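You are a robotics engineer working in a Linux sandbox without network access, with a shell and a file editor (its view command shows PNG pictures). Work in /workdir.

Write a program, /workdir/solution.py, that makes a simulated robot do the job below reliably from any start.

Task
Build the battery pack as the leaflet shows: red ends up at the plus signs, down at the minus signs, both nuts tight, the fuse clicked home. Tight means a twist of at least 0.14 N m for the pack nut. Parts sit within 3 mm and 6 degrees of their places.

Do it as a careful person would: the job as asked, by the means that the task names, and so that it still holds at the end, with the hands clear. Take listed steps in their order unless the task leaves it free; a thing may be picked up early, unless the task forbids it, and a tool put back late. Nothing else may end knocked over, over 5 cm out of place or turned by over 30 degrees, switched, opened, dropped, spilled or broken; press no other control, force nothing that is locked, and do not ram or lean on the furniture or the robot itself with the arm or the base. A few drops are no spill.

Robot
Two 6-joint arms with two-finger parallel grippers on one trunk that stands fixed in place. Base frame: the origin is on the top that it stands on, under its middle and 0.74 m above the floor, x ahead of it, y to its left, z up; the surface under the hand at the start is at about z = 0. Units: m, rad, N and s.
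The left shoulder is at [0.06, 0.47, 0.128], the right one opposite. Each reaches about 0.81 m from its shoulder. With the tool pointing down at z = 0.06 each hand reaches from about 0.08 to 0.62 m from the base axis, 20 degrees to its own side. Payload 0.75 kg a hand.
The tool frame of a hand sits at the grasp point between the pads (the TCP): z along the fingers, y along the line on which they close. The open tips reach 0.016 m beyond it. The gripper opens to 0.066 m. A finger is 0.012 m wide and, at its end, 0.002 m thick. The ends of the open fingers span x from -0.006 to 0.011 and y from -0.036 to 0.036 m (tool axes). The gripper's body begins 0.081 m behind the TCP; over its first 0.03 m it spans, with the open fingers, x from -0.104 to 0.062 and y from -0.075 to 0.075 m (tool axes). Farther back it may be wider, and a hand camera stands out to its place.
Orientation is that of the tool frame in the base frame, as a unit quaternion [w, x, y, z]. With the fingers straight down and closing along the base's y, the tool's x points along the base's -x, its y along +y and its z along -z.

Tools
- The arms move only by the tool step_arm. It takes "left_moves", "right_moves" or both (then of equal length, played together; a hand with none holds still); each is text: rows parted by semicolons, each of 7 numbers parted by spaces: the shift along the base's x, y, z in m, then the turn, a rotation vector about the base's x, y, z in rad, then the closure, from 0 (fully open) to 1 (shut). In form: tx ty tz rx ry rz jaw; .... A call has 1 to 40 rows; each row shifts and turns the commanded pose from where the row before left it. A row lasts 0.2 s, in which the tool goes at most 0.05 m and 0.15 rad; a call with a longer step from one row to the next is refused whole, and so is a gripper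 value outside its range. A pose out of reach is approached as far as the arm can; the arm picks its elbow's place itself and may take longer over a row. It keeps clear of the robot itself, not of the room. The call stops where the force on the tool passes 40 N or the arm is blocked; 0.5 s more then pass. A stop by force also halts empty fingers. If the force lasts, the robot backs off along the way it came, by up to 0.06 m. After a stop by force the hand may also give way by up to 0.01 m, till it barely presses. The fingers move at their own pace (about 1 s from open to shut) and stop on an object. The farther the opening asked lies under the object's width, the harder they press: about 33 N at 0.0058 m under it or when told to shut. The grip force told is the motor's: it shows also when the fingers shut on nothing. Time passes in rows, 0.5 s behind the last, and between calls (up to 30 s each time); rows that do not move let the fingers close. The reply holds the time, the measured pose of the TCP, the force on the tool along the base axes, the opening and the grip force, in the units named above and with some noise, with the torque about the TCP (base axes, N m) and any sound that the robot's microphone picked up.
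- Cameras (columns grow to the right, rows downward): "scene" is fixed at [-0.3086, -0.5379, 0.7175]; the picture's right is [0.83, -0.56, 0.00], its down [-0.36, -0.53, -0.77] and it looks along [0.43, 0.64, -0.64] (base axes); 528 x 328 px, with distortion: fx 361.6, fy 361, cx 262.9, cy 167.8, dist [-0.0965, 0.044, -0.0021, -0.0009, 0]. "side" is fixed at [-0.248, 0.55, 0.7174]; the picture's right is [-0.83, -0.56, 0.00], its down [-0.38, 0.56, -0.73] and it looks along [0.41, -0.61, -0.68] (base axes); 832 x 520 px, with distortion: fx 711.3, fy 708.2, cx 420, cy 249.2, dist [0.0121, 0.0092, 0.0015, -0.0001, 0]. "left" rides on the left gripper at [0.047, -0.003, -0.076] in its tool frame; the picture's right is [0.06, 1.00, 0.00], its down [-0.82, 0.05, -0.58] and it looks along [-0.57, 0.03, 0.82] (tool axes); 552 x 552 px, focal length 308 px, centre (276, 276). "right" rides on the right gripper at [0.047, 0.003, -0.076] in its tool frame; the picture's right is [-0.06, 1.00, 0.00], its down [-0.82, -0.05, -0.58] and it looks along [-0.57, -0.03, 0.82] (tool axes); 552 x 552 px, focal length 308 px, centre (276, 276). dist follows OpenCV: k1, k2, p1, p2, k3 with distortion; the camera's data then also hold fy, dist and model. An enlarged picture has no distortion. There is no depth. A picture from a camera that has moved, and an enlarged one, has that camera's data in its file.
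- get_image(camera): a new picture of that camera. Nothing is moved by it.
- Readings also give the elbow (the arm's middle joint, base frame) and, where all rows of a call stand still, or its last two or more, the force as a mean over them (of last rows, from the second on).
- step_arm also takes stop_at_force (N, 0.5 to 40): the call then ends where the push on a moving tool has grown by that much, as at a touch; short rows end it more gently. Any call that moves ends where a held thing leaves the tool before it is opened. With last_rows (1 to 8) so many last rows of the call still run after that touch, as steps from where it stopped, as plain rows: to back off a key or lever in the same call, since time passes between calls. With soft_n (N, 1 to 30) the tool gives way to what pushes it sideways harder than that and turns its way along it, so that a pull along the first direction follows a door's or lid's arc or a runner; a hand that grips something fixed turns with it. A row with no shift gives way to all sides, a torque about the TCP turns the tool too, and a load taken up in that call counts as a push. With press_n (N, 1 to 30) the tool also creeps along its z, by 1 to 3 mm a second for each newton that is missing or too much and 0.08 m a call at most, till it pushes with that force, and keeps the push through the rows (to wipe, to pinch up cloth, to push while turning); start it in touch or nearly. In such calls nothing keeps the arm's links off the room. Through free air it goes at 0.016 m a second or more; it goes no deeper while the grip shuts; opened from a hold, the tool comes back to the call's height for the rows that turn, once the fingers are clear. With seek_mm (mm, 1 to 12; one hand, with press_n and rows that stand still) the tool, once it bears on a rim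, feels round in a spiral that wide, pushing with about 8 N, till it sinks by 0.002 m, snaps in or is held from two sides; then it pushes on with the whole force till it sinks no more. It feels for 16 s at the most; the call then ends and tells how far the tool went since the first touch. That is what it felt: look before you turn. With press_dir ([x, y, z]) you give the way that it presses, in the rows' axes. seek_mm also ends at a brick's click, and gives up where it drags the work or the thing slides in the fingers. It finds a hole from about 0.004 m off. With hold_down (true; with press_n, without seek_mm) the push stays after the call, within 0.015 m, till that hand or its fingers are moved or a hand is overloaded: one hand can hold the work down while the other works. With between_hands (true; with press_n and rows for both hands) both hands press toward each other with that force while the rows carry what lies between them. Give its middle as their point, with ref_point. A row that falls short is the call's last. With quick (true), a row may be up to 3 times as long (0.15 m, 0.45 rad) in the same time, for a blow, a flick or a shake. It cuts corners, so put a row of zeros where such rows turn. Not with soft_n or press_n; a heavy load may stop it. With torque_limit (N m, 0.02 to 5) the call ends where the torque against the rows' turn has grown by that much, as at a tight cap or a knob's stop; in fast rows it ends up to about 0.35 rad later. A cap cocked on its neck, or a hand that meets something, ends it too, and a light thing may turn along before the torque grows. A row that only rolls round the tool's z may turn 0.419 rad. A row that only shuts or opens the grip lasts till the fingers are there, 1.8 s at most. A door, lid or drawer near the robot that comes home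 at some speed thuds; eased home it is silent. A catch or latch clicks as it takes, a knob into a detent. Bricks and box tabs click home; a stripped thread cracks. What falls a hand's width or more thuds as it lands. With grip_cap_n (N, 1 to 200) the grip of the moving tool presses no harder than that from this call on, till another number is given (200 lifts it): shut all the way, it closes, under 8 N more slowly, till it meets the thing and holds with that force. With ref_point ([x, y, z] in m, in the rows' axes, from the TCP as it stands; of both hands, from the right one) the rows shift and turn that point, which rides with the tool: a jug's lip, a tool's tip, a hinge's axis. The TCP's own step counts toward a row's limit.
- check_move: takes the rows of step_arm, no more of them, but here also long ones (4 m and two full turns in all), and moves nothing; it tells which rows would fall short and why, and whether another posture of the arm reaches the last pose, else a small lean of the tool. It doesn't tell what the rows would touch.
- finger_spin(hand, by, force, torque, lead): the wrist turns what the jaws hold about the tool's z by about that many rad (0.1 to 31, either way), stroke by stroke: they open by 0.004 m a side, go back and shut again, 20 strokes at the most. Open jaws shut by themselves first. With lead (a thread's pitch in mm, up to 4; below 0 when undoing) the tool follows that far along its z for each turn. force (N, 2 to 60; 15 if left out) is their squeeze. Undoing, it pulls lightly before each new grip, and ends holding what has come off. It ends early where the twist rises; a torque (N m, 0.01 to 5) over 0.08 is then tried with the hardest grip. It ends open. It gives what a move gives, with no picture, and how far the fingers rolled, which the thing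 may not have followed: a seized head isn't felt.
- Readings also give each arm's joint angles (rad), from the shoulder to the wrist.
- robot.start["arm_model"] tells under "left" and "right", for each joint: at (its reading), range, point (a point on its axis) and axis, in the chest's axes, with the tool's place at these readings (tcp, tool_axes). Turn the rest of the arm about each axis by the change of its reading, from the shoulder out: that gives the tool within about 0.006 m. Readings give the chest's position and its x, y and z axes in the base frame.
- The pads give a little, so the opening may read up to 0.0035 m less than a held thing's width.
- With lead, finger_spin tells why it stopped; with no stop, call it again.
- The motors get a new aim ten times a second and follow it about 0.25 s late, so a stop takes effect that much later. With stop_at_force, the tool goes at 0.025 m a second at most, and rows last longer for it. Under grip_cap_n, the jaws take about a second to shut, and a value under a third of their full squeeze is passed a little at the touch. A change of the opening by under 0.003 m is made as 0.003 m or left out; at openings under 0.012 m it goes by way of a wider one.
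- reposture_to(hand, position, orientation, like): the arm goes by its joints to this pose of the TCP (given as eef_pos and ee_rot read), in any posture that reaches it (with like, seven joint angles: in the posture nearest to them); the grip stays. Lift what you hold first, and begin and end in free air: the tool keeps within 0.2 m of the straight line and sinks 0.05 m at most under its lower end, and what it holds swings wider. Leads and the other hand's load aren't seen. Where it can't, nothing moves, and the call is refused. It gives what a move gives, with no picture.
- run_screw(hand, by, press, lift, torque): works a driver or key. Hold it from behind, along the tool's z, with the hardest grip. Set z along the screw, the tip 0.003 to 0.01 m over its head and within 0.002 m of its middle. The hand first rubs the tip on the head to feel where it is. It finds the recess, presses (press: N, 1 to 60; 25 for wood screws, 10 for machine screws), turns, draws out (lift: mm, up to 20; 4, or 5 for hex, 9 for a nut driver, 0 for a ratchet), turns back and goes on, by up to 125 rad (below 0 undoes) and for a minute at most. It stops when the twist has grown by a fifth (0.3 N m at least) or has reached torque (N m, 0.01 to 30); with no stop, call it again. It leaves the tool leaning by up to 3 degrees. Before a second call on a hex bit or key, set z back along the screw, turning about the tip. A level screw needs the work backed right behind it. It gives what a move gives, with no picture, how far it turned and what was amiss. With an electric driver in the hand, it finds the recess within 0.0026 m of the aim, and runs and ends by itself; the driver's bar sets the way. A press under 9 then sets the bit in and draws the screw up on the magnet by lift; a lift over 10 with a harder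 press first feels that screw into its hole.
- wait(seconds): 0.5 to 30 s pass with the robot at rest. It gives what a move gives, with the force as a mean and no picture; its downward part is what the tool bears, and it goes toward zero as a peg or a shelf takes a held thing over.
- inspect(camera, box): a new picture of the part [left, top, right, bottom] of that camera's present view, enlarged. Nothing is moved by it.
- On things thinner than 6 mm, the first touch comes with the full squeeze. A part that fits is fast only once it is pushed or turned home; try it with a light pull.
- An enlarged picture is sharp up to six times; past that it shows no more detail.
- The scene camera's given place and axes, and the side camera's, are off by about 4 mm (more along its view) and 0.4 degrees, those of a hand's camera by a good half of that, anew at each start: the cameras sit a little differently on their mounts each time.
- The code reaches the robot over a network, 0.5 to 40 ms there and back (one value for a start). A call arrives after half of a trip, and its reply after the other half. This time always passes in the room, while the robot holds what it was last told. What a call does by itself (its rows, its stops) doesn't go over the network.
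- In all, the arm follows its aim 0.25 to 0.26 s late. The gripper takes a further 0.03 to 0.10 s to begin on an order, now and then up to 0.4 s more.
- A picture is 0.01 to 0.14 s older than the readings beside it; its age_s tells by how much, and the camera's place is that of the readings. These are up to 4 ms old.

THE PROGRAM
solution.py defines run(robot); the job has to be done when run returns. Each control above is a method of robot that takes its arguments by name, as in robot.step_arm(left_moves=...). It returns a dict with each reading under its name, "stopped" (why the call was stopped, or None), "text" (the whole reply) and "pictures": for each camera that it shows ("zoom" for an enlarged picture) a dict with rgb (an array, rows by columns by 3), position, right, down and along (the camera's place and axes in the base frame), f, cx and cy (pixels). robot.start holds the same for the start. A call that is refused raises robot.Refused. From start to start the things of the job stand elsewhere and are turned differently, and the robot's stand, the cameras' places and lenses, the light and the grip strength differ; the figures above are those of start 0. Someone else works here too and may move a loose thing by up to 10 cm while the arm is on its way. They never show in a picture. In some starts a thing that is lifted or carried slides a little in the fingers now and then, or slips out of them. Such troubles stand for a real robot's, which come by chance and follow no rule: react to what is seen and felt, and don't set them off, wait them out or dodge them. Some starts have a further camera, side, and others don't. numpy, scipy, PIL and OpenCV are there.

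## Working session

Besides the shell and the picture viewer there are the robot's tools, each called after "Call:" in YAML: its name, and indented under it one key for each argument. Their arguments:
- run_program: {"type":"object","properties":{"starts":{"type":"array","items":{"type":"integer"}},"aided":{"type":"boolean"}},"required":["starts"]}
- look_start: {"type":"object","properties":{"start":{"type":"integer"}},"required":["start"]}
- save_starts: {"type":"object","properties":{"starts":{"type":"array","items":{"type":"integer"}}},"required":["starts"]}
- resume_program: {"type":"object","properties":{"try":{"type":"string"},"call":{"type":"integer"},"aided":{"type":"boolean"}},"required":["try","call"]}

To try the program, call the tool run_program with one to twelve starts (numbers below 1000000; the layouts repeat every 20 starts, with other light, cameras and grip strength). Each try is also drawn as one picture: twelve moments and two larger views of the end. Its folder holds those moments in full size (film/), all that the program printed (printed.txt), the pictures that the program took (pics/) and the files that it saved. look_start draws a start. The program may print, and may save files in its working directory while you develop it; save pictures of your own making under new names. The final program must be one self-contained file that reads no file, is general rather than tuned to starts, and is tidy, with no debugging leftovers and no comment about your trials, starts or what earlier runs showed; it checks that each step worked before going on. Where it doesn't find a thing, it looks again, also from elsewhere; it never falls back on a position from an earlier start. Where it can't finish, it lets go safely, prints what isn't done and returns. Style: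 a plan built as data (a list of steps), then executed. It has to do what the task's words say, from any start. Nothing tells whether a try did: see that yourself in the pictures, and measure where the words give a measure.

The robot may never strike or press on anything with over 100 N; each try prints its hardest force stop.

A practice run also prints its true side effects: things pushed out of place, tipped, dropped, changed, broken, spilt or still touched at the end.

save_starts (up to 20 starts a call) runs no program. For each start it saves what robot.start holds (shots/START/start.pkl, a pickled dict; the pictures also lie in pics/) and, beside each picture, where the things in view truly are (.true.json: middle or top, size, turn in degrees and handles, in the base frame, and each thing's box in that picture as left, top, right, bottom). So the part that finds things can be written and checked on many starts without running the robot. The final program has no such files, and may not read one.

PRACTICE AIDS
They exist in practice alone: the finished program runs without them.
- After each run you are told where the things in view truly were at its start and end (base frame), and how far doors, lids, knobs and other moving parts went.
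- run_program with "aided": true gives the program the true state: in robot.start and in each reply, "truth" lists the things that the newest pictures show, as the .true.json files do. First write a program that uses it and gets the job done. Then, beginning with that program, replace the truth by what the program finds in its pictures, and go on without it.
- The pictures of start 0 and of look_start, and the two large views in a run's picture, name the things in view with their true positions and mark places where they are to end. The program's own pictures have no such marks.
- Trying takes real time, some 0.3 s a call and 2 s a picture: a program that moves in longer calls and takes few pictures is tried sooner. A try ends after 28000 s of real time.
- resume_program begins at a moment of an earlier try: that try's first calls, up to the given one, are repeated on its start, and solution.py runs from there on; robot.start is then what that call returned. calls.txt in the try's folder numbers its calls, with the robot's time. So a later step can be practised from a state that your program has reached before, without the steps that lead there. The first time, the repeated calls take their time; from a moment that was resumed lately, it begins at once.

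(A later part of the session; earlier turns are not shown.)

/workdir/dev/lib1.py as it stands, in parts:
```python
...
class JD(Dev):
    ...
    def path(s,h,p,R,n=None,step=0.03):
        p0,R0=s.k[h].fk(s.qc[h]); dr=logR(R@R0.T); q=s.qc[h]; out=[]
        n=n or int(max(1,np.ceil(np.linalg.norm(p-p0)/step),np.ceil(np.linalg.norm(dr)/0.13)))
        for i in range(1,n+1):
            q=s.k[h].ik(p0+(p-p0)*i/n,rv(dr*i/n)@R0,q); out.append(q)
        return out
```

```bash
cd /workdir/dev; cat src/g_scene.py; sed -n 1,30p src/a_geom.py
```

```text
# ---------------------------------------------------------------- finding the things

SEEN, PLAINLY_SEEN = 0.5, 0.8
ROUGH, FALLEN = (30, 30, 20, 4, 4, 20), (30, 30, 3, 14, 14, 20)
# The heights of the table, of the holder's sockets and of the pack's top.
DECKS = (0.0, 0.026, 0.076)


class Thing:
    """A thing, where it was last seen (pose), whether it is still taken to be there (sure), and if it may have fallen."""

    def __init__(self, kind):
        self.kind, self.pose, self.sure, self.fallen = kind, None, False, False

    def __str__(self):
        return self.kind.name

    @property
    def shape(self):
        return self.kind.shape

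    @property
    def corners(self):
        return apply(self.pose, self.shape.corners)

    def hides(self, points, view):
        return self.sure and self.shape.hides(*(apply(inv(self.pose), some) for some in (points, view.camera[:3, 3]))).all()

    def way_to(self, T):
        return 0.1 if self.pose is None else norm((self.pose - T)[:3, 3])


def on_table(points):
    return (np.abs(points[..., 1]) < 0.55) & (points[..., 0] > -0.25) & (points[..., 0] < 0.62)


def between_eyelets(view, z):
    """The middles between small bright rings on a level that lie as far apart as the posts, the plainest first (pixels)."""
    grid = np.dstack(np.meshgrid(np.arange(-0.15, 0.6, MM), np.arange(-0.5, 0.5, MM), z))
    red, radius = view.sample(view.project(grid))[..., 0], np.hypot(*np.mgrid[-10:11, -10:11])
    zones = radius < 2, np.abs(radius - 4.8) < 1.2, np.abs(radius - 9) < 1
    hole, ring, ground = (cv2.filter2D(red, -1, zone / zone.sum()) for zone in zones)
    score = np.minimum(ring - ground, 1.5 * (ring - hole))
    peaks = (score >= cv2.dilate(score, np.ones((9, 9)))) & (score > 38)
    places = grid[peaks][np.argsort(-score[peaks])]
    pairs = itertools.combinations(places[view.shows(places)][:4], 2)
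    return [view.project((a + b) / 2) for a, b in pairs if 0.09 < norm(a - b) < 0.125]


def spots(view, kind, deck=0.0):
    """Where on a deck the kind's colours show together, the largest patches first (pixels); without colours, its eyelets."""
    if not kind.colours:
        return between_eyelets(view, deck + 0.014)
    size = kind.reach * view.scale(view.on_level(view.centre * (1, 0.5), 0))
    masks = [view.mask(*HUES[colour]) for colour in kind.colours]
    mass = np.min([cv2.GaussianBlur(mask, (0, 0), max(0.4 * size, 1.0)) for mask in masks], axis=0)
    peaks = np.argwhere((mass >= cv2.dilate(mass, np.ones((5, 5)))) & (mass > 0.2 / len(masks) ** 2))
    peaks = peaks[np.argsort(-mass[tuple(peaks.T)])][:, ::-1].astype(float)
    places = view.on_level(peaks, deck + (apply(kind.rests[0][0], kind.mark)[2] if kind.reach > 0.02 else 0.01))
    margin = 0.005 * np.array([EX, -EX, EY, -EY, 0 * EX]) * (kind.reach < 0.02)
    chosen = []
    for pixel in peaks[np.all([view.shows(places + step) for step in margin], axis=0) & on_table(places)]:
        if all(norm(pixel - other) > size for other in chosen):
            chosen.append(pixel)
    return chosen


def tint(view, kind, T):
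    """The share of a small part's body, round its mark, that shows the kind's colour."""
    core = kind.skin[np.linalg.norm(kind.skin - kind.mark, axis=1) < 1.6 * kind.reach]
    columns, rows = np.clip(view.project(apply(T, 0.4 * kind.mark + 0.6 * core)).round(), 0, view.size - 1).astype(int).T
    return float(view.mask(*HUES[kind.colours[0]])[rows, columns].mean())


def refine(view, shape, guesses, reach, spread, axes=np.eye(3)):
    """The best fit of a shape that lies within reach of one of the guessed poses, square to the axes' z."""
    fits = []
    for T in snap(view, shape, guesses, reach, axes[:, 2])[:2]:
        wide = np.clip(0.003 * view.scale(T[:3, 3]), 4, 14)
        fits.append((fit(view, shape, T, spread, reaches=(*np.geomspace(wide, 2, 5), 2), axes=axes), T))
    found, T = max(fits, key=lambda pair: pair[0].merit, default=(Fit(guesses[0]), None))
    if min(spread[3:5]) >= 4 and found.share > 0.2:
        found = polish(view, shape, found, spread, T, [spread[3] * share for share in (1.0, 0.45, 0.2)])
    return found


def identify(view, kind, pixel, spread, deck=0.0):
    """The best fit of a kind of thing whose colours show at this pixel.

    A fallen one is also tried end for end, and is taken to lie level where its lean is too slight to be seen.
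    """
    fits = []
    for rest in kind.rests + kind.falls * (spread is FALLEN):
        marks = [apply(T, kind.mark) for T in rest]
        guesses = [shifted(T, view.on_level(pixel, deck + mark[2]) - mark) for T, mark in zip(rest, marks)]
        fits.append(refine(view, kind.shape, guesses, kind.reach, spread))
    found = best_of(fits)
    if 0.3 < found.merit < PLAINLY_SEEN:
        found = best_of([found, refine(view, kind.shape, [found.pose], kind.reach, spread)])
    if spread is FALLEN and found.merit > 0.3:
        flipped = found.pose @ pose(kind.mark, about_y(np.pi)) @ pose(-kind.mark)
        found = max(found, *fits, refine(view, kind.shape, [flipped], 0.003, spread), key=lambda one: one.evidence)
        even = kind.at_rest(found.pose)
        if kind.shape.radius * norm(gap_between(even, found.pose)[3:]) < 0.0035:
            found.pose = refine(view, kind.shape, [even], 0.003, (*spread[:3], 0.5, 0.5, 20)).pose
    return found if found.count > 25 else Fit(found.pose)


def spot_holder(view):
    """The best fit of the holder anywhere in a picture whose camera's pose is only roughly known."""
    return best_of(identify(view, HOLDER, pixel, ROUGH) for pixel in spots(view, HOLDER)[:4])


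def centre_leaflet(views, T):
    """Slide the leaflet to where all pictures show its foot against the table, since its ruled lines pass for its sides."""
    ys, profile = np.arange(-0.45, 0.451, 0.005), 0
    for view in views:
        points = apply(T, [[(x, y, z) for y in ys] for x, z in ((-0.012, 0), (0.004, 0.006), (0.008, 0.012))])
        table, *face = view.sample(view.project(points), 1.5) @ WHITE
        profile += view.shows(points[0]) * np.clip(np.max(face, axis=0) / (table + 1) - 1.2, -0.2, 0.2)
    return T @ pose((0, max(ys[42:-42], key=lambda y: np.sum(profile[np.abs(ys - y) < 0.21]) - 5 * abs(y)), 0))


def find_white(views, kind):
    """The best fit of a large white thing, tried where the table looks whitest."""
    fits = []
    grid = np.array([(x, y, 0) for x in np.arange(0.05, 0.6, 0.03) for y in np.arange(-0.36, 0.37, 0.03)])
    for view in views:
        if kind is LEAFLET:
            places = [(x, y, 0) for x in np.arange(0.25, 0.56, 0.075) for y in np.arange(-0.2, 0.21, 0.1)]
        else:
            whiteness = view.sample(view.project(grid)[None], 18.0)[0] @ WHITE
            places = [grid[np.argmax(whiteness * view.shows(grid))]]
        guesses = [shifted(T, place) for place in places for T in kind.rests[0][1::3]]
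        guesses = [T for T in guesses if view.exposure(kind.shape, T) > 0.3]
        for T in snap(view, kind.shape, guesses, 0.07)[:2] if guesses else ():
            turned = [T @ flat(0, 0, 0, turn * DEG) for turn in range(-8, 9, 2)]
            fits.append(refine(view, kind.shape, turned, 0.015, kind.spread))
    found = max(fits, key=lambda found: found.share * np.sqrt(found.count), default=Fit(np.eye(4)))
    if kind is LEAFLET:
        found.pose = centre_leaflet(views, found.pose)
    return found


class Scene:
    """What is known of the things on the table.

    Anything unknown lies below floor; misses lists (kind, place) wherever a near look did not find a thing,
    and filled the holder's seats that have got their part.
    """

    def __init__(self):
        self.things = [Thing(kind) for kind in (*WHITE_THINGS, HOLDER, *LOOSE) for _ in range(kind.count)]
        self.holder, self.floor, self.misses, self.filled = self.all(HOLDER)[0], 0.1, [], []

    def all(self, kind):
        return [thing for thing in self.things if thing.kind is kind]

    def found(self, kind):
        return [thing for thing in self.all(kind) if thing.sure]

    def built_in(self, kind, T):
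        """Tells if what is seen at a pose is a part that already sits in the holder."""
        offs = [(self.holder.pose @ seat.pose - T)[:3, 3] for seat in self.filled if seat.kind is kind]
        return any(norm(off) < 0.016 or norm(off[:2]) < 0.012 and abs(off[2]) < 0.03 for off in offs)

    def cover(self, *without):
        """What may hide a thing in a picture: (shape, pose)."""
        tall = [thing for thing in self.things if thing.sure and thing.kind not in (CELL_TRAY, LID_TRAY)]
        fixed = [] if FIXTURES in without else [(FIXTURES, np.eye(4))]
        return fixed + [(thing.shape, thing.pose) for thing in tall if thing not in without]

    def distance(self, points, without=(), floor=True):
        """How far each point is from the table and the things on it."""
        distance = np.minimum(points[:, 2] - self.floor if floor else np.inf, FIXTURES.distance(points))
        for thing in self.things:
            if thing not in without and thing.pose is not None:
                distance = np.minimum(distance, thing.shape.distance(apply(inv(thing.pose), points)))
        return distance

    def find_white_things(self, views):
        for kind in WHITE_THINGS:
            cover = [(thing.shape, thing.pose) for thing in self.things if thing.sure and thing.kind is not kind]
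            found, (thing,) = find_white([view.behind(cover) for view in views], kind), self.all(kind)
            trace("  white", kind.name, found.share, found.count, found.pose[:3, 3] / MM, yaw_of(found.pose) / DEG)  #dev
            if found.merit > SEEN:
                thing.pose, thing.sure = found.pose, True

    def likeliest(self, views, kind, spread, tried):
        """The best fit of a kind wherever its colours show and no known thing accounts for that: (merit, pose)."""
        fits = [(0, np.eye(4))]
        taken = [apply(thing.pose, kind.mark) for thing in self.found(kind)]
        looks, decks = ([kind, *kind.backs], DECKS) if spread is FALLEN else ([kind], DECKS[:1])
        for look, deck, view in itertools.product(looks, decks, views):
            free = view.behind(self.cover())
            pixels = [pixel for pixel in spots(free if kind.wide else view.behind(self.cover(FIXTURES)), look, deck)
                      if not deck or self.holder.hides(view.on_level([pixel], deck - 0.004), view)]
            for pixel in pixels[:kind.count + 3]:
                key = (look, view, spread, deck, *pixel)
                if key not in tried:
                    tried[key] = identify(free, look, pixel, spread, deck)
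                    trace("  try", kind.name, spread is FALLEN, deck, pixel, tried[key].merit, tried[key].count, tried[key].pose[:3, 3] / MM, tried[key].pose[2, 2])  #dev
                T = tried[key].pose
                if self.built_in(kind, T) or any(norm((apply(T, kind.mark) - mark)[:2]) < 0.012 for mark in taken):
                    continue
                doubts = sum(of is kind and norm(T[:2, 3] - place) < 0.012 for of, place in self.misses)
                colour = 0.4 * (tint(view, kind, T) - 0.65) if kind is FUSE else 0.0
                trace("  try tint", colour / 0.4 + 0.65)  #dev
                fits.append((tried[key].merit + colour - min(0.15 * doubts, 0.22), T))
                if fits[-1][0] > PLAINLY_SEEN:
                    return fits[-1]
        return max(fits, key=lambda pair: pair[0])

    def search(self, views, kind, wanted=False):
        """Look for the missing things of a kind; a wanted one that is not where it was last seen may have fallen."""
        tried = {}
        while missing := [thing for thing in self.all(kind) if not thing.sure]:
            merit, T = self.likeliest(views, kind, kind.spread, tried)
            thing = min(missing, key=lambda one: one.way_to(T))
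            if thing.fallen or wanted and (merit < SEEN or thing.way_to(T) > 0.008):
                merit, T = max((merit + 0.03, T), self.likeliest(views, kind, FALLEN, tried), key=lambda pair: pair[0])
                merit, thing = merit - 0.03, min(missing, key=lambda one: one.way_to(T))
                thing.fallen = thing.fallen or merit >= SEEN
            if merit < SEEN:
                return
            thing.pose, thing.sure = T, True
            thing.merit = merit  #dev

    def look_again(self, view, thing):
        """The fit of a fallen thing in a picture from near by, at the nearest spot where it shows."""
        kind = thing.kind
        view = view.behind([(other.shape, other.pose) for other in self.found(kind) if other is not thing])
        deck = max(deck for deck in DECKS if deck <= max(0.0, thing.corners[:, 2].min() + 0.018))
        sightings = []
        for look in (kind, *kind.backs):
            expected = view.project(apply(thing.pose, look.mark))
            pixels = sorted(spots(view, look, deck), key=lambda pixel: norm(pixel - expected))[:3]
            fits = (identify(view, look, pixel, FALLEN, deck) for pixel in pixels)
            sightings += itertools.islice((one for one in fits if one.merit > 0.45 and not self.built_in(kind, one.pose)), 1)
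        return max(sightings, key=lambda found: found.evidence, default=None)
import contextlib
import copy
import itertools

import cv2
import numpy as np
from scipy.spatial import ConvexHull
from scipy.spatial.transform import Rotation

MM = 1e-3
DEG = np.pi / 180
EX, EY, EZ = np.eye(3)


# ---------------------------------------------------------------- geometry

def rot(vector):
    return cv2.Rodrigues(np.array(vector, float))[0]


def rotvec(matrix):
    return Rotation.from_matrix(matrix).as_rotvec()


def pose(position=(0, 0, 0), matrix=np.eye(3)):
    T = np.eye(4)
    T[:3, :3], T[:3, 3] = matrix, position
    return T
```

```bash
cd /workdir/dev; python build.py final; cmp ../solution.py final_041.py && echo same; awk 'length>125' ../solution.py | wc -l; grep -n "trace(\|keep(\|pickle\|open(\|truth\|#dev" ../solution.py; python -m pyflakes ../solution.py 2>&1 | head; df -h /workdir | tail -1
```

```text
2370 lines
same
0
810:            cost = np.sum((error - some @ step) ** 2) + 0.6 * np.trace(some @ (scatter + turning) @ some.T)
python3.13: No module named pyflakes
/dev/vda        252G  9.9G   72G  13% /
```

Call:
run_program:
  starts: [500,501,502,503,504,505,506,507,508,509,510,511]

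```text
start 500: the program ran to its end; ended at 1120 s after 710 calls; force stops 0; side effects: none; picture: runs/042_start500/film.png
truly, at the start (base frame, m): cell holder middle [0.125, 0.017, 0.047], turned -132.0 degrees; pack cell middle [0.144, 0.196, 0.037], turned 167.0 degrees; pack cell middle [0.074, 0.217, 0.037], turned -170.0 degrees; pack cell middle [0.121, 0.298, 0.037], turned -2.0 degrees; pack cell middle [0.146, 0.23, 0.037], turned 6.0 degrees; pack cell middle [0.22, 0.119, 0.033], turned 121.0 degrees; pack cell middle [0.121, 0.111, 0.033], turned -79.0 degrees; contact plate middle [0.201, -0.2, 0.009], turned -92.0 degrees; protection board middle [0.127, -0.27, 0.016], turned 112.0 degrees; blade fuse middle [0.067, -0.246, 0.014], turned -92.0 degrees; pack nut middle [0.097, -0.161, 0.011], turned -79.0 degrees; pack nut middle [0.028, -0.187, 0.009], turned 70.0 degrees; battery pack leaflet middle [0.381, 0.032, 0.133], turned -91.0 degrees; lid tray middle [0.141, -0.198, 0.008], turned -92.0 degrees; cell tray middle [0.14, 0.225, 0.009], turned -90.0 degrees
truly, at the end (base frame, m): cell holder middle [0.128, 0.016, 0.047], turned -108.0 degrees; pack cell middle [0.132, -0.01, 0.041], turned 99.0 degrees; pack cell middle [0.116, 0.02, 0.041], turned 106.0 degrees; pack cell middle [0.109, -0.003, 0.041], turned 13.0 degrees; pack cell middle [0.124, 0.043, 0.041], turned -74.0 degrees; pack cell middle [0.147, 0.035, 0.041], turned 22.0 degrees; pack cell middle [0.139, 0.012, 0.041], turned 8.0 degrees; contact plate middle [0.128, 0.016, 0.074], turned -108.0 degrees; protection board middle [0.129, 0.016, 0.085], turned -108.0 degrees; blade fuse middle [0.12, 0.018, 0.094], turned -108.0 degrees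; pack nut middle [0.144, 0.065, 0.089], turned -62.0 degrees; pack nut middle [0.112, -0.033, 0.089], turned 111.0 degrees; cell tray middle [0.14, 0.226, 0.009], turned -90.0 degrees; lid tray middle [0.142, -0.199, 0.008], turned -92.0 degrees; battery pack leaflet middle [0.381, 0.032, 0.133], turned -91.0 degrees
The pack is built.

start 501: the program ran to its end; ended at 1178 s after 759 calls; force stops 0; side effects: none; picture: runs/042_start501/film.png
truly, at the start (base frame, m): cell holder middle [0.23, 0.066, 0.047], turned 171.0 degrees; pack cell middle [0.205, 0.304, 0.037], turned -89.0 degrees; pack cell middle [0.242, 0.212, 0.037], turned -71.0 degrees; pack cell middle [0.282, 0.16, 0.033], turned 51.0 degrees; pack cell middle [0.173, 0.266, 0.037], turned 75.0 degrees; pack cell middle [0.275, 0.255, 0.037], turned -89.0 degrees; pack cell middle [0.309, 0.204, 0.037], turned 178.0 degrees; contact plate middle [0.3, -0.14, 0.009], turned -90.0 degrees; protection board middle [0.285, -0.206, 0.018], turned 17.0 degrees; blade fuse middle [0.168, -0.19, 0.014], turned -90.0 degrees; pack nut middle [0.188, -0.073, 0.011], turned -52.0 degrees; pack nut middle [0.168, -0.135, 0.011], turned -90.0 degrees; battery pack leaflet middle [0.482, 0.161, 0.133], turned -95.0 degrees; lid tray middle [0.24, -0.14, 0.008], turned -90.0 degrees; cell tray middle [0.24, 0.254, 0.009], turned -89.0 degrees
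truly, at the end (base frame, m): cell holder middle [0.204, 0.033, 0.047], turned 160.0 degrees; pack cell middle [0.231, 0.036, 0.041], turned 171.0 degrees; pack cell middle [0.222, 0.013, 0.041], turned -99.0 degrees; pack cell middle [0.2, 0.021, 0.041], turned -58.0 degrees; pack cell middle [0.208, 0.044, 0.041], turned -111.0 degrees; pack cell middle [0.186, 0.052, 0.041], turned -166.0 degrees; pack cell middle [0.178, 0.029, 0.041], turned 169.0 degrees; contact plate middle [0.204, 0.032, 0.074], turned -20.0 degrees; protection board middle [0.204, 0.032, 0.085], turned 160.0 degrees; blade fuse middle [0.206, 0.04, 0.094], turned -19.0 degrees; pack nut middle [0.155, 0.05, 0.089], turned -7.0 degrees; pack nut middle [0.253, 0.015, 0.089], turned 23.0 degrees; cell tray middle [0.24, 0.254, 0.009], turned -89.0 degrees; lid tray middle [0.241, -0.14, 0.008], turned -90.0 degrees; battery pack leaflet middle [0.482, 0.161, 0.133], turned -95.0 degrees
Trouble while trying to put in a cell of the front row: the cell slipped out of the fingers.
The pack is built.

start 502: the program ran to its end; ended at 1102 s after 724 calls; force stops 0; side effects: none; picture: runs/042_start502/film.png
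truly, at the start (base frame, m): cell holder middle [0.198, -0.002, 0.047], turned 127.0 degrees; pack cell middle [0.103, 0.239, 0.037], turned 16.0 degrees; pack cell middle [0.176, 0.278, 0.037], turned 32.0 degrees; pack cell middle [0.133, 0.278, 0.037], turned -139.0 degrees; pack cell middle [0.201, 0.11, 0.033], turned -128.0 degrees; pack cell middle [0.102, 0.179, 0.037], turned -79.0 degrees; pack cell middle [0.224, 0.145, 0.037], turned 25.0 degrees; contact plate middle [0.25, -0.19, 0.009], turned -90.0 degrees; protection board middle [0.205, -0.284, 0.013], turned 110.0 degrees; blade fuse middle [0.118, -0.24, 0.014], turned -90.0 degrees; pack nut middle [0.16, -0.14, 0.011], turned 171.0 degrees; pack nut middle [0.118, -0.185, 0.011], turned -90.0 degrees; battery pack leaflet middle [0.427, 0.024, 0.133], turned -93.0 degrees; lid tray middle [0.19, -0.19, 0.008], turned -90.0 degrees; cell tray middle [0.17, 0.205, 0.009], turned -90.0 degrees
truly, at the end (base frame, m): cell holder middle [0.217, 0.012, 0.047], turned 131.0 degrees; pack cell middle [0.226, 0.019, 0.041], turned 41.0 degrees; pack cell middle [0.241, 0.001, 0.041], turned -3.0 degrees; pack cell middle [0.21, 0.037, 0.041], turned -46.0 degrees; pack cell middle [0.208, 0.003, 0.041], turned -44.0 degrees; pack cell middle [0.192, 0.022, 0.041], turned 91.0 degrees; pack cell middle [0.223, -0.015, 0.041], turned 166.0 degrees; contact plate middle [0.216, 0.011, 0.074], turned 131.0 degrees; protection board middle [0.216, 0.011, 0.085], turned 131.0 degrees; blade fuse middle [0.223, 0.017, 0.094], turned 131.0 degrees; pack nut middle [0.183, 0.051, 0.089], turned -146.0 degrees; pack nut middle [0.251, -0.028, 0.089], turned 74.0 degrees; lid tray middle [0.19, -0.191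, 0.008], turned -90.0 degrees; cell tray middle [0.17, 0.206, 0.009], turned -90.0 degrees; battery pack leaflet middle [0.427, 0.024, 0.133], turned -93.0 degrees
The pack is built.

start 503: the program ran to its end; ended at 1388 s after 864 calls; force stops 0; side effects: none; picture: runs/042_start503/film.png
truly, at the start (base frame, m): cell holder middle [0.188, -0.011, 0.047], turned 102.0 degrees; pack cell middle [0.126, 0.254, 0.037], turned -4.0 degrees; pack cell middle [0.271, 0.181, 0.037], turned -79.0 degrees; pack cell middle [0.188, 0.244, 0.037], turned -100.0 degrees; pack cell middle [0.232, 0.15, 0.037], turned -26.0 degrees; pack cell middle [0.175, 0.301, 0.033], turned -100.0 degrees; pack cell middle [0.28, 0.252, 0.033], turned 106.0 degrees; contact plate middle [0.25, -0.19, 0.009], turned -90.0 degrees; protection board middle [0.153, -0.157, 0.021], turned -15.0 degrees; blade fuse middle [0.118, -0.24, 0.014], turned -90.0 degrees; pack nut middle [0.106, -0.113, 0.011], turned -166.0 degrees; pack nut middle [0.132, -0.172, 0.011], turned 73.0 degrees; battery pack leaflet middle [0.426, -0.009, 0.133], turned -86.0 degrees; lid tray middle [0.19, -0.19, 0.008], turned -90.0 degrees; cell tray middle [0.198, 0.208, 0.009], turned -75.0 degrees
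truly, at the end (base frame, m): cell holder middle [0.184, 0.011, 0.047], turned 133.0 degrees; pack cell middle [0.193, 0.019, 0.041], turned -119.0 degrees; pack cell middle [0.191, -0.015, 0.041], turned 99.0 degrees; pack cell middle [0.159, 0.02, 0.041], turned -50.0 degrees; pack cell middle [0.175, 0.003, 0.041], turned -134.0 degrees; pack cell middle [0.176, 0.037, 0.041], turned -42.0 degrees; pack cell middle [0.209, 0.001, 0.041], turned 57.0 degrees; contact plate middle [0.183, 0.011, 0.074], turned 132.0 degrees; protection board middle [0.183, 0.011, 0.085], turned 132.0 degrees; blade fuse middle [0.19, 0.017, 0.094], turned 133.0 degrees; pack nut middle [0.219, -0.027, 0.089], turned 163.0 degrees; pack nut middle [0.149, 0.049, 0.089], turned 173.0 degrees; lid tray middle [0.19, -0.191, 0.008], turned -90.0 degrees; cell tray middle [0.198, 0.208, 0.009], turned -75.0 degrees; battery pack leaflet middle [0.426, -0.009, 0.133], turned -86.0 degrees
Trouble while trying to put in a cell of the front row: the cell does not sit.
Trouble while trying to put on the contact plate: the plate slipped out of the fingers.
Trouble while trying to put on the contact plate: no way is clear for the right hand.
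Trouble while trying to put on the contact plate: the plate slipped out of the fingers.
The pack is built.

start 504: the program ran to its end; ended at 1257 s after 829 calls; force stops 0; side effects: none; picture: runs/042_start504/film.png
truly, at the start (base frame, m): cell holder middle [0.257, 0.055, 0.047], turned 136.0 degrees; pack cell middle [0.288, 0.347, 0.033], turned -153.0 degrees; pack cell middle [0.239, 0.216, 0.037], turned -123.0 degrees; pack cell middle [0.181, 0.192, 0.037], turned 159.0 degrees; pack cell middle [0.316, 0.288, 0.037], turned -51.0 degrees; pack cell middle [0.303, 0.232, 0.037], turned -77.0 degrees; pack cell middle [0.246, 0.157, 0.033], turned -131.0 degrees; contact plate middle [0.294, -0.154, 0.009], turned -94.0 degrees; protection board middle [0.218, -0.09, 0.018], turned -28.0 degrees; blade fuse middle [0.159, -0.195, 0.014], turned -94.0 degrees; pack nut middle [0.124, -0.041, 0.007], turned 53.0 degrees; pack nut middle [0.146, -0.141, 0.011], turned -117.0 degrees; battery pack leaflet middle [0.481, 0.142, 0.133], turned -92.0 degrees; lid tray middle [0.234, -0.15, 0.008], turned -94.0 degrees; cell tray middle [0.246, 0.253, 0.009], turned -95.0 degrees
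truly, at the end (base frame, m): cell holder middle [0.253, 0.028, 0.047], turned 140.0 degrees; pack cell middle [0.242, 0.052, 0.041], turned -103.0 degrees; pack cell middle [0.227, 0.034, 0.041], turned -52.0 degrees; pack cell middle [0.263, 0.003, 0.041], turned 11.0 degrees; pack cell middle [0.279, 0.021, 0.041], turned -106.0 degrees; pack cell middle [0.26, 0.037, 0.041], turned -22.0 degrees; pack cell middle [0.245, 0.018, 0.041], turned -82.0 degrees; contact plate middle [0.252, 0.027, 0.074], turned -40.0 degrees; protection board middle [0.252, 0.027, 0.085], turned 140.0 degrees; blade fuse middle [0.258, 0.034, 0.094], turned 140.0 degrees; pack nut middle [0.213, 0.061, 0.089], turned -119.0 degrees; pack nut middle [0.293, -0.006, 0.089], turned -41.0 degrees; cell tray middle [0.246, 0.253, 0.009], turned -95.0 degrees; lid tray middle [0.234, -0.151, 0.008], turned -94.0 degrees; battery pack leaflet middle [0.481, 0.142, 0.133], turned -92.0 degrees
Trouble while trying to put on the first nut: the nut is not where it was.
Trouble while trying to put on the second nut: the right arm does not reach.
Trouble while trying to push in the fuse: the fuse is not seen in the fingers.
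The pack is built.

start 505: the program ran to its end; ended at 1176 s after 779 calls; force stops 0; side effects: none; picture: runs/042_start505/film.png
truly, at the start (base frame, m): cell holder middle [0.285, 0.049, 0.047], turned 178.0 degrees; pack cell middle [0.348, 0.159, 0.033], turned 136.0 degrees; pack cell middle [0.29, 0.197, 0.037], turned 92.0 degrees; pack cell middle [0.232, 0.161, 0.033], turned -170.0 degrees; pack cell middle [0.293, 0.298, 0.037], turned -172.0 degrees; pack cell middle [0.278, 0.239, 0.037], turned 55.0 degrees; pack cell middle [0.325, 0.205, 0.037], turned -90.0 degrees; contact plate middle [0.35, -0.14, 0.009], turned -90.0 degrees; protection board middle [0.307, -0.205, 0.017], turned -115.0 degrees; blade fuse middle [0.218, -0.19, 0.014], turned -90.0 degrees; pack nut middle [0.225, -0.063, 0.011], turned -131.0 degrees; pack nut middle [0.202, -0.164, 0.011], turned 173.0 degrees; lid tray middle [0.29, -0.14, 0.008], turned -90.0 degrees; cell tray middle [0.29, 0.255, 0.009], turned -90.0 degrees; battery pack leaflet middle [0.529, 0.126, 0.133], turned -90.0 degrees
truly, at the end (base frame, m): cell holder middle [0.258, 0.02, 0.047], turned 151.0 degrees; pack cell middle [0.273, -0.003, 0.041], turned 105.0 degrees; pack cell middle [0.231, 0.02, 0.041], turned -121.0 degrees; pack cell middle [0.252, 0.009, 0.041], turned 72.0 degrees; pack cell middle [0.243, 0.041, 0.041], turned 53.0 degrees; pack cell middle [0.285, 0.018, 0.041], turned 27.0 degrees; pack cell middle [0.264, 0.03, 0.041], turned 2.0 degrees; contact plate middle [0.257, 0.019, 0.074], turned 151.0 degrees; protection board middle [0.257, 0.019, 0.085], turned 151.0 degrees; blade fuse middle [0.261, 0.027, 0.094], turned 151.0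 degrees; pack nut middle [0.303, -0.005, 0.089], turned -18.0 degrees; pack nut middle [0.212, 0.045, 0.089], turned -47.0 degrees; cell tray middle [0.29, 0.256, 0.009], turned -90.0 degrees; lid tray middle [0.29, -0.14, 0.008], turned -90.0 degrees; battery pack leaflet middle [0.529, 0.126, 0.133], turned -90.0 degrees
Trouble while trying to put on the contact plate: the plate slipped out of the fingers.
The pack is built.

start 506: the program ran to its end; ended at 1121 s after 739 calls; force stops 0; side effects: none; picture: runs/042_start506/film.png
truly, at the start (base frame, m): cell holder middle [0.231, 0.053, 0.047], turned -35.0 degrees; pack cell middle [0.205, 0.305, 0.037], turned -90.0 degrees; pack cell middle [0.205, 0.255, 0.037], turned -90.0 degrees; pack cell middle [0.3, 0.255, 0.037], turned 166.0 degrees; pack cell middle [0.304, 0.322, 0.037], turned -29.0 degrees; pack cell middle [0.241, 0.207, 0.037], turned -25.0 degrees; pack cell middle [0.306, 0.209, 0.037], turned -176.0 degrees; contact plate middle [0.3, -0.14, 0.009], turned -90.0 degrees; protection board middle [0.28, -0.227, 0.014], turned -162.0 degrees; blade fuse middle [0.168, -0.19, 0.014], turned -90.0 degrees; pack nut middle [0.188, -0.126, 0.011], turned 78.0 degrees; pack nut middle [0.236, -0.159, 0.011], turned -169.0 degrees; battery pack leaflet middle [0.482, 0.123, 0.133], turned -93.0 degrees; lid tray middle [0.24, -0.14, 0.008], turned -90.0 degrees; cell tray middle [0.24, 0.255, 0.009], turned -90.0 degrees
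truly, at the end (base frame, m): cell holder middle [0.219, 0.014, 0.047], turned -37.0 degrees; pack cell middle [0.192, 0.019, 0.041], turned -52.0 degrees; pack cell middle [0.245, 0.009, 0.041], turned 51.0 degrees; pack cell middle [0.211, 0.004, 0.041], turned -142.0 degrees; pack cell middle [0.231, -0.01, 0.041], turned -155.0 degrees; pack cell middle [0.226, 0.023, 0.041], turned 44.0 degrees; pack cell middle [0.207, 0.038, 0.041], turned -41.0 degrees; contact plate middle [0.219, 0.014, 0.074], turned 143.0 degrees; protection board middle [0.219, 0.014, 0.085], turned -37.0 degrees; blade fuse middle [0.214, 0.007, 0.094], turned -35.0 degrees; pack nut middle [0.177, 0.045, 0.089], turned -40.0 degrees; pack nut middle [0.26, -0.018, 0.089], turned 56.0 degrees; cell tray middle [0.239, 0.255, 0.009], turned -90.0 degrees; lid tray middle [0.239, -0.14, 0.008], turned -90.0 degrees; battery pack leaflet middle [0.482, 0.123, 0.133], turned -93.0 degrees
The pack is built.

start 507: the program ran to its end; ended at 1119 s after 714 calls; force stops 0; side effects: none; picture: runs/042_start507/film.png
truly, at the start (base frame, m): cell holder middle [0.275, 0.062, 0.047], turned 171.0 degrees; pack cell middle [0.2, 0.2, 0.033], turned 32.0 degrees; pack cell middle [0.234, 0.16, 0.033], turned -16.0 degrees; pack cell middle [0.345, 0.321, 0.037], turned 73.0 degrees; pack cell middle [0.291, 0.205, 0.037], turned -123.0 degrees; pack cell middle [0.292, 0.241, 0.037], turned -173.0 degrees; pack cell middle [0.2, 0.335, 0.033], turned 75.0 degrees; contact plate middle [0.35, -0.14, 0.009], turned -90.0 degrees; protection board middle [0.341, -0.229, 0.014], turned -103.0 degrees; blade fuse middle [0.218, -0.19, 0.014], turned -90.0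 degrees; pack nut middle [0.246, -0.068, 0.011], turned 34.0 degrees; pack nut middle [0.176, -0.125, 0.009], turned -89.0 degrees; cell tray middle [0.29, 0.255, 0.009], turned -90.0 degrees; lid tray middle [0.29, -0.14, 0.008], turned -90.0 degrees; battery pack leaflet middle [0.535, 0.09, 0.133], turned -86.0 degrees
truly, at the end (base frame, m): cell holder middle [0.25, 0.013, 0.047], turned 140.0 degrees; pack cell middle [0.261, -0.012, 0.041], turned -26.0 degrees; pack cell middle [0.242, 0.003, 0.041], turned -131.0 degrees; pack cell middle [0.239, 0.037, 0.041], turned 107.0 degrees; pack cell middle [0.224, 0.018, 0.041], turned -96.0 degrees; pack cell middle [0.258, 0.022, 0.041], turned 15.0 degrees; pack cell middle [0.276, 0.007, 0.041], turned -52.0 degrees; contact plate middle [0.249, 0.012, 0.074], turned -40.0 degrees; protection board middle [0.249, 0.012, 0.085], turned 141.0 degrees; blade fuse middle [0.255, 0.019, 0.094], turned 140.0 degrees; pack nut middle [0.21, 0.046, 0.089], turned 72.0 degrees; pack nut middle [0.29, -0.02, 0.089], turned -89.0 degrees; cell tray middle [0.29, 0.255, 0.009], turned -90.0 degrees; lid tray middle [0.29, -0.14, 0.008], turned -90.0 degrees
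The pack is built.

start 508: the program ran to its end; ended at 1294 s after 868 calls; force stops 0; side effects: none; picture: runs/042_start508/film.png
truly, at the start (base frame, m): cell holder middle [0.155, -0.018, 0.047], turned -6.0 degrees; pack cell middle [0.187, 0.138, 0.037], turned 140.0 degrees; pack cell middle [0.115, 0.197, 0.037], turned -171.0 degrees; pack cell middle [0.176, 0.197, 0.037], turned 49.0 degrees; pack cell middle [0.212, 0.251, 0.037], turned -85.0 degrees; pack cell middle [0.238, 0.164, 0.037], turned -123.0 degrees; pack cell middle [0.125, 0.265, 0.037], turned -42.0 degrees; contact plate middle [0.25, -0.191, 0.009], turned -75.0 degrees; protection board middle [0.245, -0.18, 0.018], turned 17.0 degrees; blade fuse middle [0.135, -0.272, 0.014], turned -75.0 degrees; pack nut middle [0.109, -0.171, 0.011], turned -75.0 degrees; pack nut middle [0.121, -0.219, 0.011], turned -75.0 degrees; battery pack leaflet middle [0.443, -0.023, 0.133], turned -93.0 degrees; lid tray middle [0.192, -0.206, 0.008], turned -75.0 degrees; cell tray middle [0.181, 0.198, 0.009], turned -85.0 degrees
truly, at the end (base frame, m): cell holder middle [0.2, -0.029, 0.047], turned -42.0 degrees; pack cell middle [0.208, -0.02, 0.041], turned 22.0 degrees; pack cell middle [0.192, -0.038, 0.041], turned 54.0 degrees; pack cell middle [0.226, -0.036, 0.041], turned 133.0 degrees; pack cell middle [0.174, -0.022, 0.041], turned -134.0 degrees; pack cell middle [0.19, -0.004, 0.041], turned -55.0 degrees; pack cell middle [0.21, -0.054, 0.041], turned 21.0 degrees; contact plate middle [0.2, -0.029, 0.074], turned 138.0 degrees; protection board middle [0.201, -0.029, 0.085], turned -42.0 degrees; blade fuse middle [0.195, -0.035, 0.094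], turned 137.0 degrees; pack nut middle [0.161, 0.006, 0.089], turned 141.0 degrees; pack nut middle [0.239, -0.064, 0.089], turned 70.0 degrees; cell tray middle [0.181, 0.199, 0.009], turned -85.0 degrees; lid tray middle [0.193, -0.206, 0.008], turned -75.0 degrees; battery pack leaflet middle [0.443, -0.023, 0.133], turned -93.0 degrees
The pack is built.

start 509: the program ran to its end; ended at 1180 s after 798 calls; force stops 0; side effects: none; picture: runs/042_start509/film.png
truly, at the start (base frame, m): cell holder middle [0.276, 0.05, 0.047], turned 88.0 degrees; pack cell middle [0.349, 0.309, 0.037], turned 162.0 degrees; pack cell middle [0.272, 0.24, 0.037], turned 86.0 degrees; pack cell middle [0.323, 0.159, 0.033], turned -34.0 degrees; pack cell middle [0.296, 0.301, 0.037], turned -21.0 degrees; pack cell middle [0.357, 0.222, 0.037], turned -154.0 degrees; pack cell middle [0.29, 0.201, 0.037], turned 50.0 degrees; contact plate middle [0.35, -0.14, 0.009], turned -90.0 degrees; protection board middle [0.356, -0.081, 0.018], turned 168.0 degrees; blade fuse middle [0.218, -0.19, 0.014], turned -90.0 degrees; pack nut middle [0.201, -0.083, 0.011], turned -171.0 degrees; pack nut middle [0.218, -0.135, 0.011], turned -90.0 degrees; lid tray middle [0.29, -0.14, 0.008], turned -90.0 degrees; battery pack leaflet middle [0.537, 0.002, 0.133], turned -89.0 degrees; cell tray middle [0.29, 0.255, 0.009], turned -90.0 degrees
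truly, at the end (base frame, m): cell holder middle [0.23, 0.008, 0.047], turned 151.0 degrees; pack cell middle [0.215, 0.03, 0.041], turned -152.0 degrees; pack cell middle [0.203, 0.009, 0.041], turned 65.0 degrees; pack cell middle [0.224, -0.003, 0.041], turned 27.0 degrees; pack cell middle [0.256, 0.007, 0.041], turned -153.0 degrees; pack cell middle [0.235, 0.018, 0.041], turned 59.0 degrees; pack cell middle [0.245, -0.014, 0.041], turned 100.0 degrees; contact plate middle [0.229, 0.008, 0.074], turned -29.0 degrees; protection board middle [0.229, 0.008, 0.085], turned 151.0 degrees; blade fuse middle [0.233, 0.016, 0.094], turned 150.0 degrees; pack nut middle [0.184, 0.033, 0.089], turned -27.0 degrees; pack nut middle [0.275, -0.017, 0.089], turned -141.0 degrees; cell tray middle [0.29, 0.255, 0.009], turned -90.0 degrees; lid tray middle [0.289, -0.14, 0.008], turned -90.0 degrees
The pack is built.

start 510: the program ran to its end; ended at 1157 s after 763 calls; force stops 0; side effects: none; picture: runs/042_start510/film.png
truly, at the start (base frame, m): cell holder middle [0.303, 0.008, 0.047], turned 145.0 degrees; pack cell middle [0.253, 0.27, 0.037], turned 54.0 degrees; pack cell middle [0.256, 0.216, 0.037], turned 52.0 degrees; pack cell middle [0.367, 0.282, 0.037], turned 175.0 degrees; pack cell middle [0.325, 0.25, 0.037], turned -23.0 degrees; pack cell middle [0.329, 0.14, 0.037], turned -81.0 degrees; pack cell middle [0.389, 0.209, 0.037], turned 24.0 degrees; contact plate middle [0.404, -0.184, 0.009], turned -84.0 degrees; protection board middle [0.316, -0.155, 0.02], turned -48.0 degrees; blade fuse middle [0.277, -0.248, 0.014], turned -84.0 degrees; pack nut middle [0.224, -0.146, 0.008], turned 0.0 degrees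; pack nut middle [0.229, -0.195, 0.007], turned -126.0 degrees; lid tray middle [0.344, -0.19, 0.008], turned -84.0 degrees; cell tray middle [0.324, 0.212, 0.009], turned -86.0 degrees; battery pack leaflet middle [0.588, -0.016, 0.133], turned -93.0 degrees
truly, at the end (base frame, m): cell holder middle [0.258, 0.023, 0.047], turned 143.0 degrees; pack cell middle [0.285, 0.018, 0.041], turned 19.0 degrees; pack cell middle [0.27, -0.001, 0.041], turned 131.0 degrees; pack cell middle [0.247, 0.047, 0.041], turned -144.0 degrees; pack cell middle [0.266, 0.032, 0.041], turned -70.0 degrees; pack cell middle [0.251, 0.013, 0.041], turned -27.0 degrees; pack cell middle [0.232, 0.028, 0.041], turned 119.0 degrees; contact plate middle [0.258, 0.023, 0.074], turned 143.0 degrees; protection board middle [0.258, 0.023, 0.085], turned 143.0 degrees; blade fuse middle [0.263, 0.03, 0.094], turned 143.0 degrees; pack nut middle [0.3, -0.008, 0.089], turned 68.0 degrees; pack nut middle [0.217, 0.054, 0.089], turned 177.0 degrees; cell tray middle [0.324, 0.212, 0.009], turned -86.0 degrees; lid tray middle [0.343, -0.191, 0.008], turned -84.0 degrees
Trouble while trying to put on the second nut: the nut is not where it was.
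The pack is built.

start 511: the program ran to its end; ended at 1093 s after 733 calls; force stops 0; side effects: none; picture: runs/042_start511/film.png
truly, at the start (base frame, m): cell holder middle [0.292, -0.016, 0.047], turned 15.0 degrees; pack cell middle [0.381, 0.182, 0.033], turned -5.0 degrees; pack cell middle [0.306, 0.196, 0.037], turned 57.0 degrees; pack cell middle [0.255, 0.105, 0.037], turned -90.0 degrees; pack cell middle [0.223, 0.134, 0.037], turned 95.0 degrees; pack cell middle [0.247, 0.177, 0.037], turned -27.0 degrees; pack cell middle [0.345, 0.227, 0.037], turned -95.0 degrees; contact plate middle [0.341, -0.252, 0.009], turned 90.0 degrees; protection board middle [0.199, -0.158, 0.018], turned -177.0 degrees; blade fuse middle [0.214, -0.276, 0.014], turned -93.0 degrees; pack nut middle [0.219, -0.17, 0.012], turned -93.0 degrees; pack nut middle [0.197, -0.228, 0.011], turned 14.0 degrees; cell tray middle [0.29, 0.155, 0.009], turned -90.0 degrees; lid tray middle [0.289, -0.23, 0.008], turned -93.0 degrees; battery pack leaflet middle [0.527, -0.021, 0.133], turned -92.0 degrees
truly, at the end (base frame, m): cell holder middle [0.236, 0.002, 0.047], turned 4.0 degrees; pack cell middle [0.213, -0.012, 0.041], turned 87.0 degrees; pack cell middle [0.236, -0.01, 0.041], turned 68.0 degrees; pack cell middle [0.235, 0.014, 0.041], turned 168.0 degrees; pack cell middle [0.211, 0.012, 0.041], turned 118.0 degrees; pack cell middle [0.259, 0.016, 0.041], turned 45.0 degrees; pack cell middle [0.26, -0.008, 0.041], turned -3.0 degrees; contact plate middle [0.236, 0.002, 0.074], turned -176.0 degrees; protection board middle [0.236, 0.003, 0.085], turned 4.0 degrees; blade fuse middle [0.236, -0.006, 0.094], turned 4.0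 degrees; pack nut middle [0.288, 0.006, 0.089], turned 160.0 degrees; pack nut middle [0.184, -0.002, 0.089], turned 65.0 degrees; lid tray middle [0.288, -0.23, 0.008], turned -93.0 degrees; cell tray middle [0.29, 0.155, 0.009], turned -90.0 degrees
The pack is built.
```

```bash
cd /workdir/runs/042_start503; ls; ls film; ls pics | wc -l; ls pics | sed -n 1,12p; sed -n 1,14p calls.txt | cut -c1-200; tail -5 calls.txt | cut -c1-300; cat /workdir/dev/t92.py
```

```text
calls.txt
film
film.png
pics
printed.txt
solution.py
00_0s.png
01_38s.png
02_95s.png
03_139s.png
04_232s.png
05_329s.png
06_509s.png
07_700s.png
08_866s.png
09_1012s.png
10_1250s.png
11_1388s.png
424
000_left.json
000_left.png
000_right.json
000_right.png
000_scene.json
000_scene.png
000_side.json
000_side.png
004_left.json
004_left.png
007_right.json
007_right.png
1 3.2 s step_arm
2 5.6 s step_arm
3 5.6 s get_image
4 11.6 s step_arm
5 11.6 s get_image
6 18.3 s step_arm
7 18.3 s inspect
8 21.2 s step_arm
9 21.2 s inspect
10 24.1 s step_arm
11 28.3 s step_arm
12 28.3 s inspect
13 31.7 s step_arm
14 34.8 s step_arm
860 1380.7 s step_arm
861 1382.2 s step_arm
862 1383.5 s step_arm
863 1383.6 s inspect
864 1387.7 s step_arm
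from dv import *
import gc
out=[]
for d in sorted(glob.glob('/workdir/runs/'+sys.argv[1]+'*')):
    name=d.split('/')[-1]; L=pickle.load(open(d+'/log.pkl','rb')); n=L['states'][9][0]
    v=[v for v in L['views'] if v['n']<=n and v['label']=='sight holder'][-1]
    im=cv2.imdecode(np.frombuffer(v['rgb'],np.uint8),1); im=cv2.resize(im,(330,330),interpolation=cv2.INTER_AREA)
    for c,t in(((0,0,0),3),((0,255,255),1)): cv2.putText(im,name,(3,14),0,.5,c,t)
    out.append(im); del L; gc.collect()
while len(out)%4: out.append(0*out[0])
cv2.imwrite('t.png',np.vstack([np.hstack(out[i:i+4]) for i in range(0,len(out),4)]))
```

View /workdir/runs/042_start503/film.png

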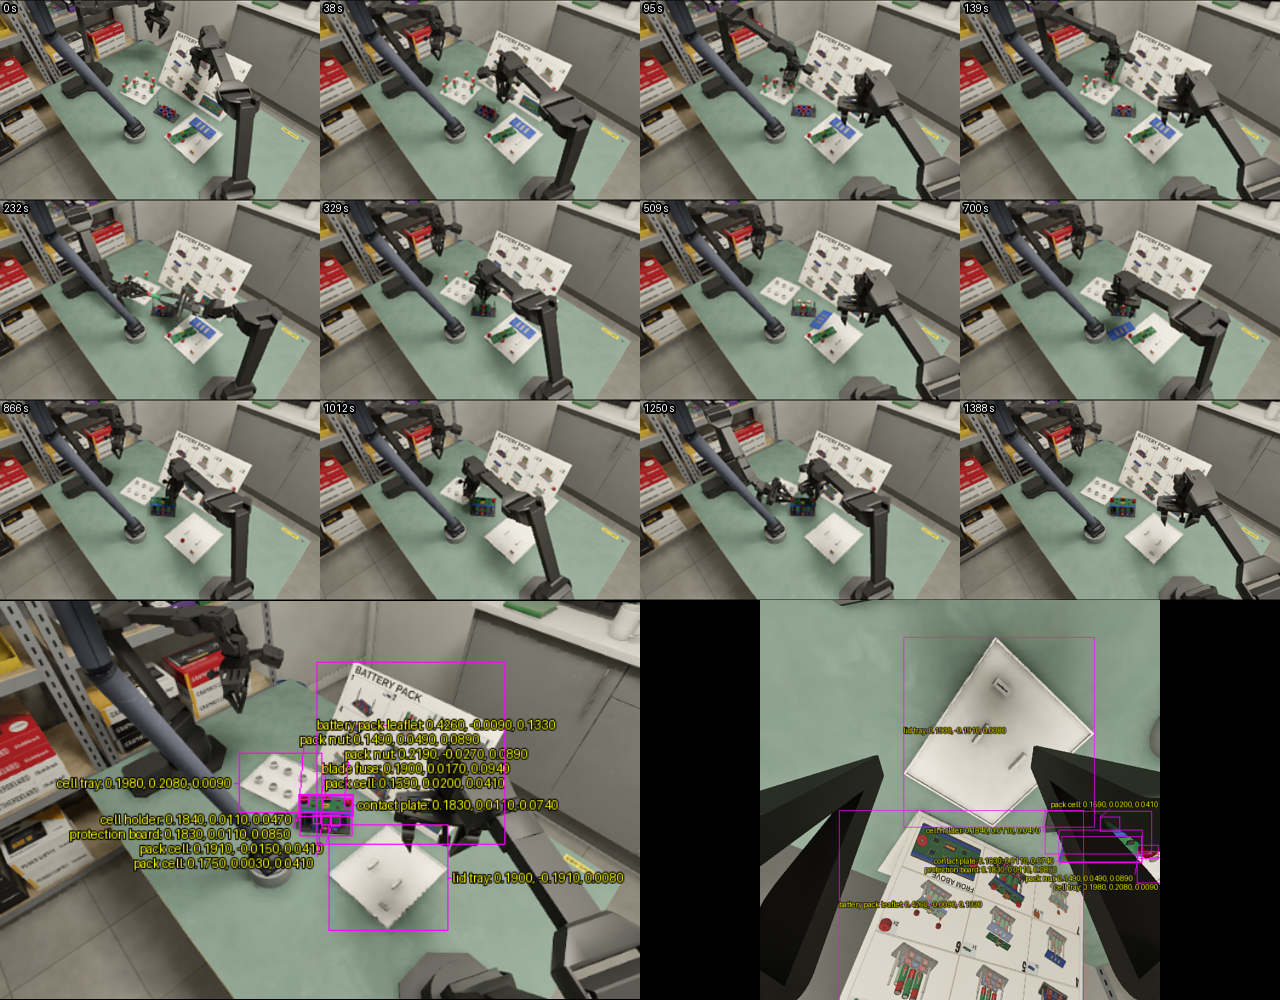

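```bash
cd /workdir/dev; cat ../runs/042_start503/pics/007_right.json; echo; ls ../runs/042_start503/pics | sed -n 100,112p
cat > t107.py <<'E'
# polarity sheet from the program's own pictures (no log needed)
import sys,glob,json,cv2,numpy as np,os
out=[]
for d in sorted(glob.glob('/workdir/runs/'+sys.argv[1]+'*')):
    name=d.split('/')[-1]; best=(0,None)
    for f in sorted(glob.glob(d+'/pics/*.png')):
        im=cv2.imread(f); im=cv2.resize(im,(330,330),interpolation=cv2.INTER_AREA); h=cv2.cvtColor(im,cv2.COLOR_BGR2HSV)
        red=(((h[...,0]<8)|(h[...,0]>172))&(h[...,1]>110)&(h[...,2]>70)).astype(np.uint8)
        green=((h[...,0]>55)&(h[...,0]<85)&(h[...,1]>105)&(h[...,2]>45)).astype(np.uint8)
        def rings(m):
            cs,hi=cv2.findContours(m,cv2.RETR_CCOMP,cv2.CHAIN_APPROX_NONE); r=[]
            for c,k in zip(cs,hi[0] if hi is not None else []):
                a=cv2.contourArea(c)
                if k[3]>=0 and 150<a<2500 and a/(np.pi*cv2.minEnclosingCircle(c)[1]**2)>0.6: r.append(c.reshape(-1,2).mean(0))
            return r
        r,g=rings(red),rings(green)
        if len(r)+len(g)>=4:
            p=np.array(r+g); span=np.ptp(p,axis=0).max()
            s=min(len(r),3)+min(len(g),3)
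            if span<190 and int(os.path.basename(f)[:3])>150 and s>=best[0]: best=(s,im,os.path.basename(f))
    im=best[1] if best[1] is not None else np.zeros((330,330,3),np.uint8)
    for c,t in(((0,0,0),3),((0,255,255),1)): cv2.putText(im,name+' '+(best[2] if best[1] is not None else ''),(3,14),0,.45,c,t)
    out.append(im)
while len(out)%4: out.append(0*out[0])
cv2.imwrite('t.png',np.vstack([np.hstack(out[i:i+4]) for i in range(0,len(out),4)]))
E
time python t107.py 042
```

```text
{"position": [0.2021, -0.1773, 0.3761], "right": [0.0516, 0.9986, -0.0052], "down": [0.8216, -0.0396, 0.5687], "along": [0.5677, -0.0337, -0.8225], "f": 308.4, "cx": 276.0, "cy": 276.0, "age_s": 0.032}
214_zoom.png
224_zoom.json
224_zoom.png
228_zoom.json
228_zoom.png
234_left.json
234_left.png
237_right.json
237_right.png
239_left.json
239_left.png
241_right.json
241_right.png
real	0m20.358s
user	0m20.819s
sys	0m1.427s
```

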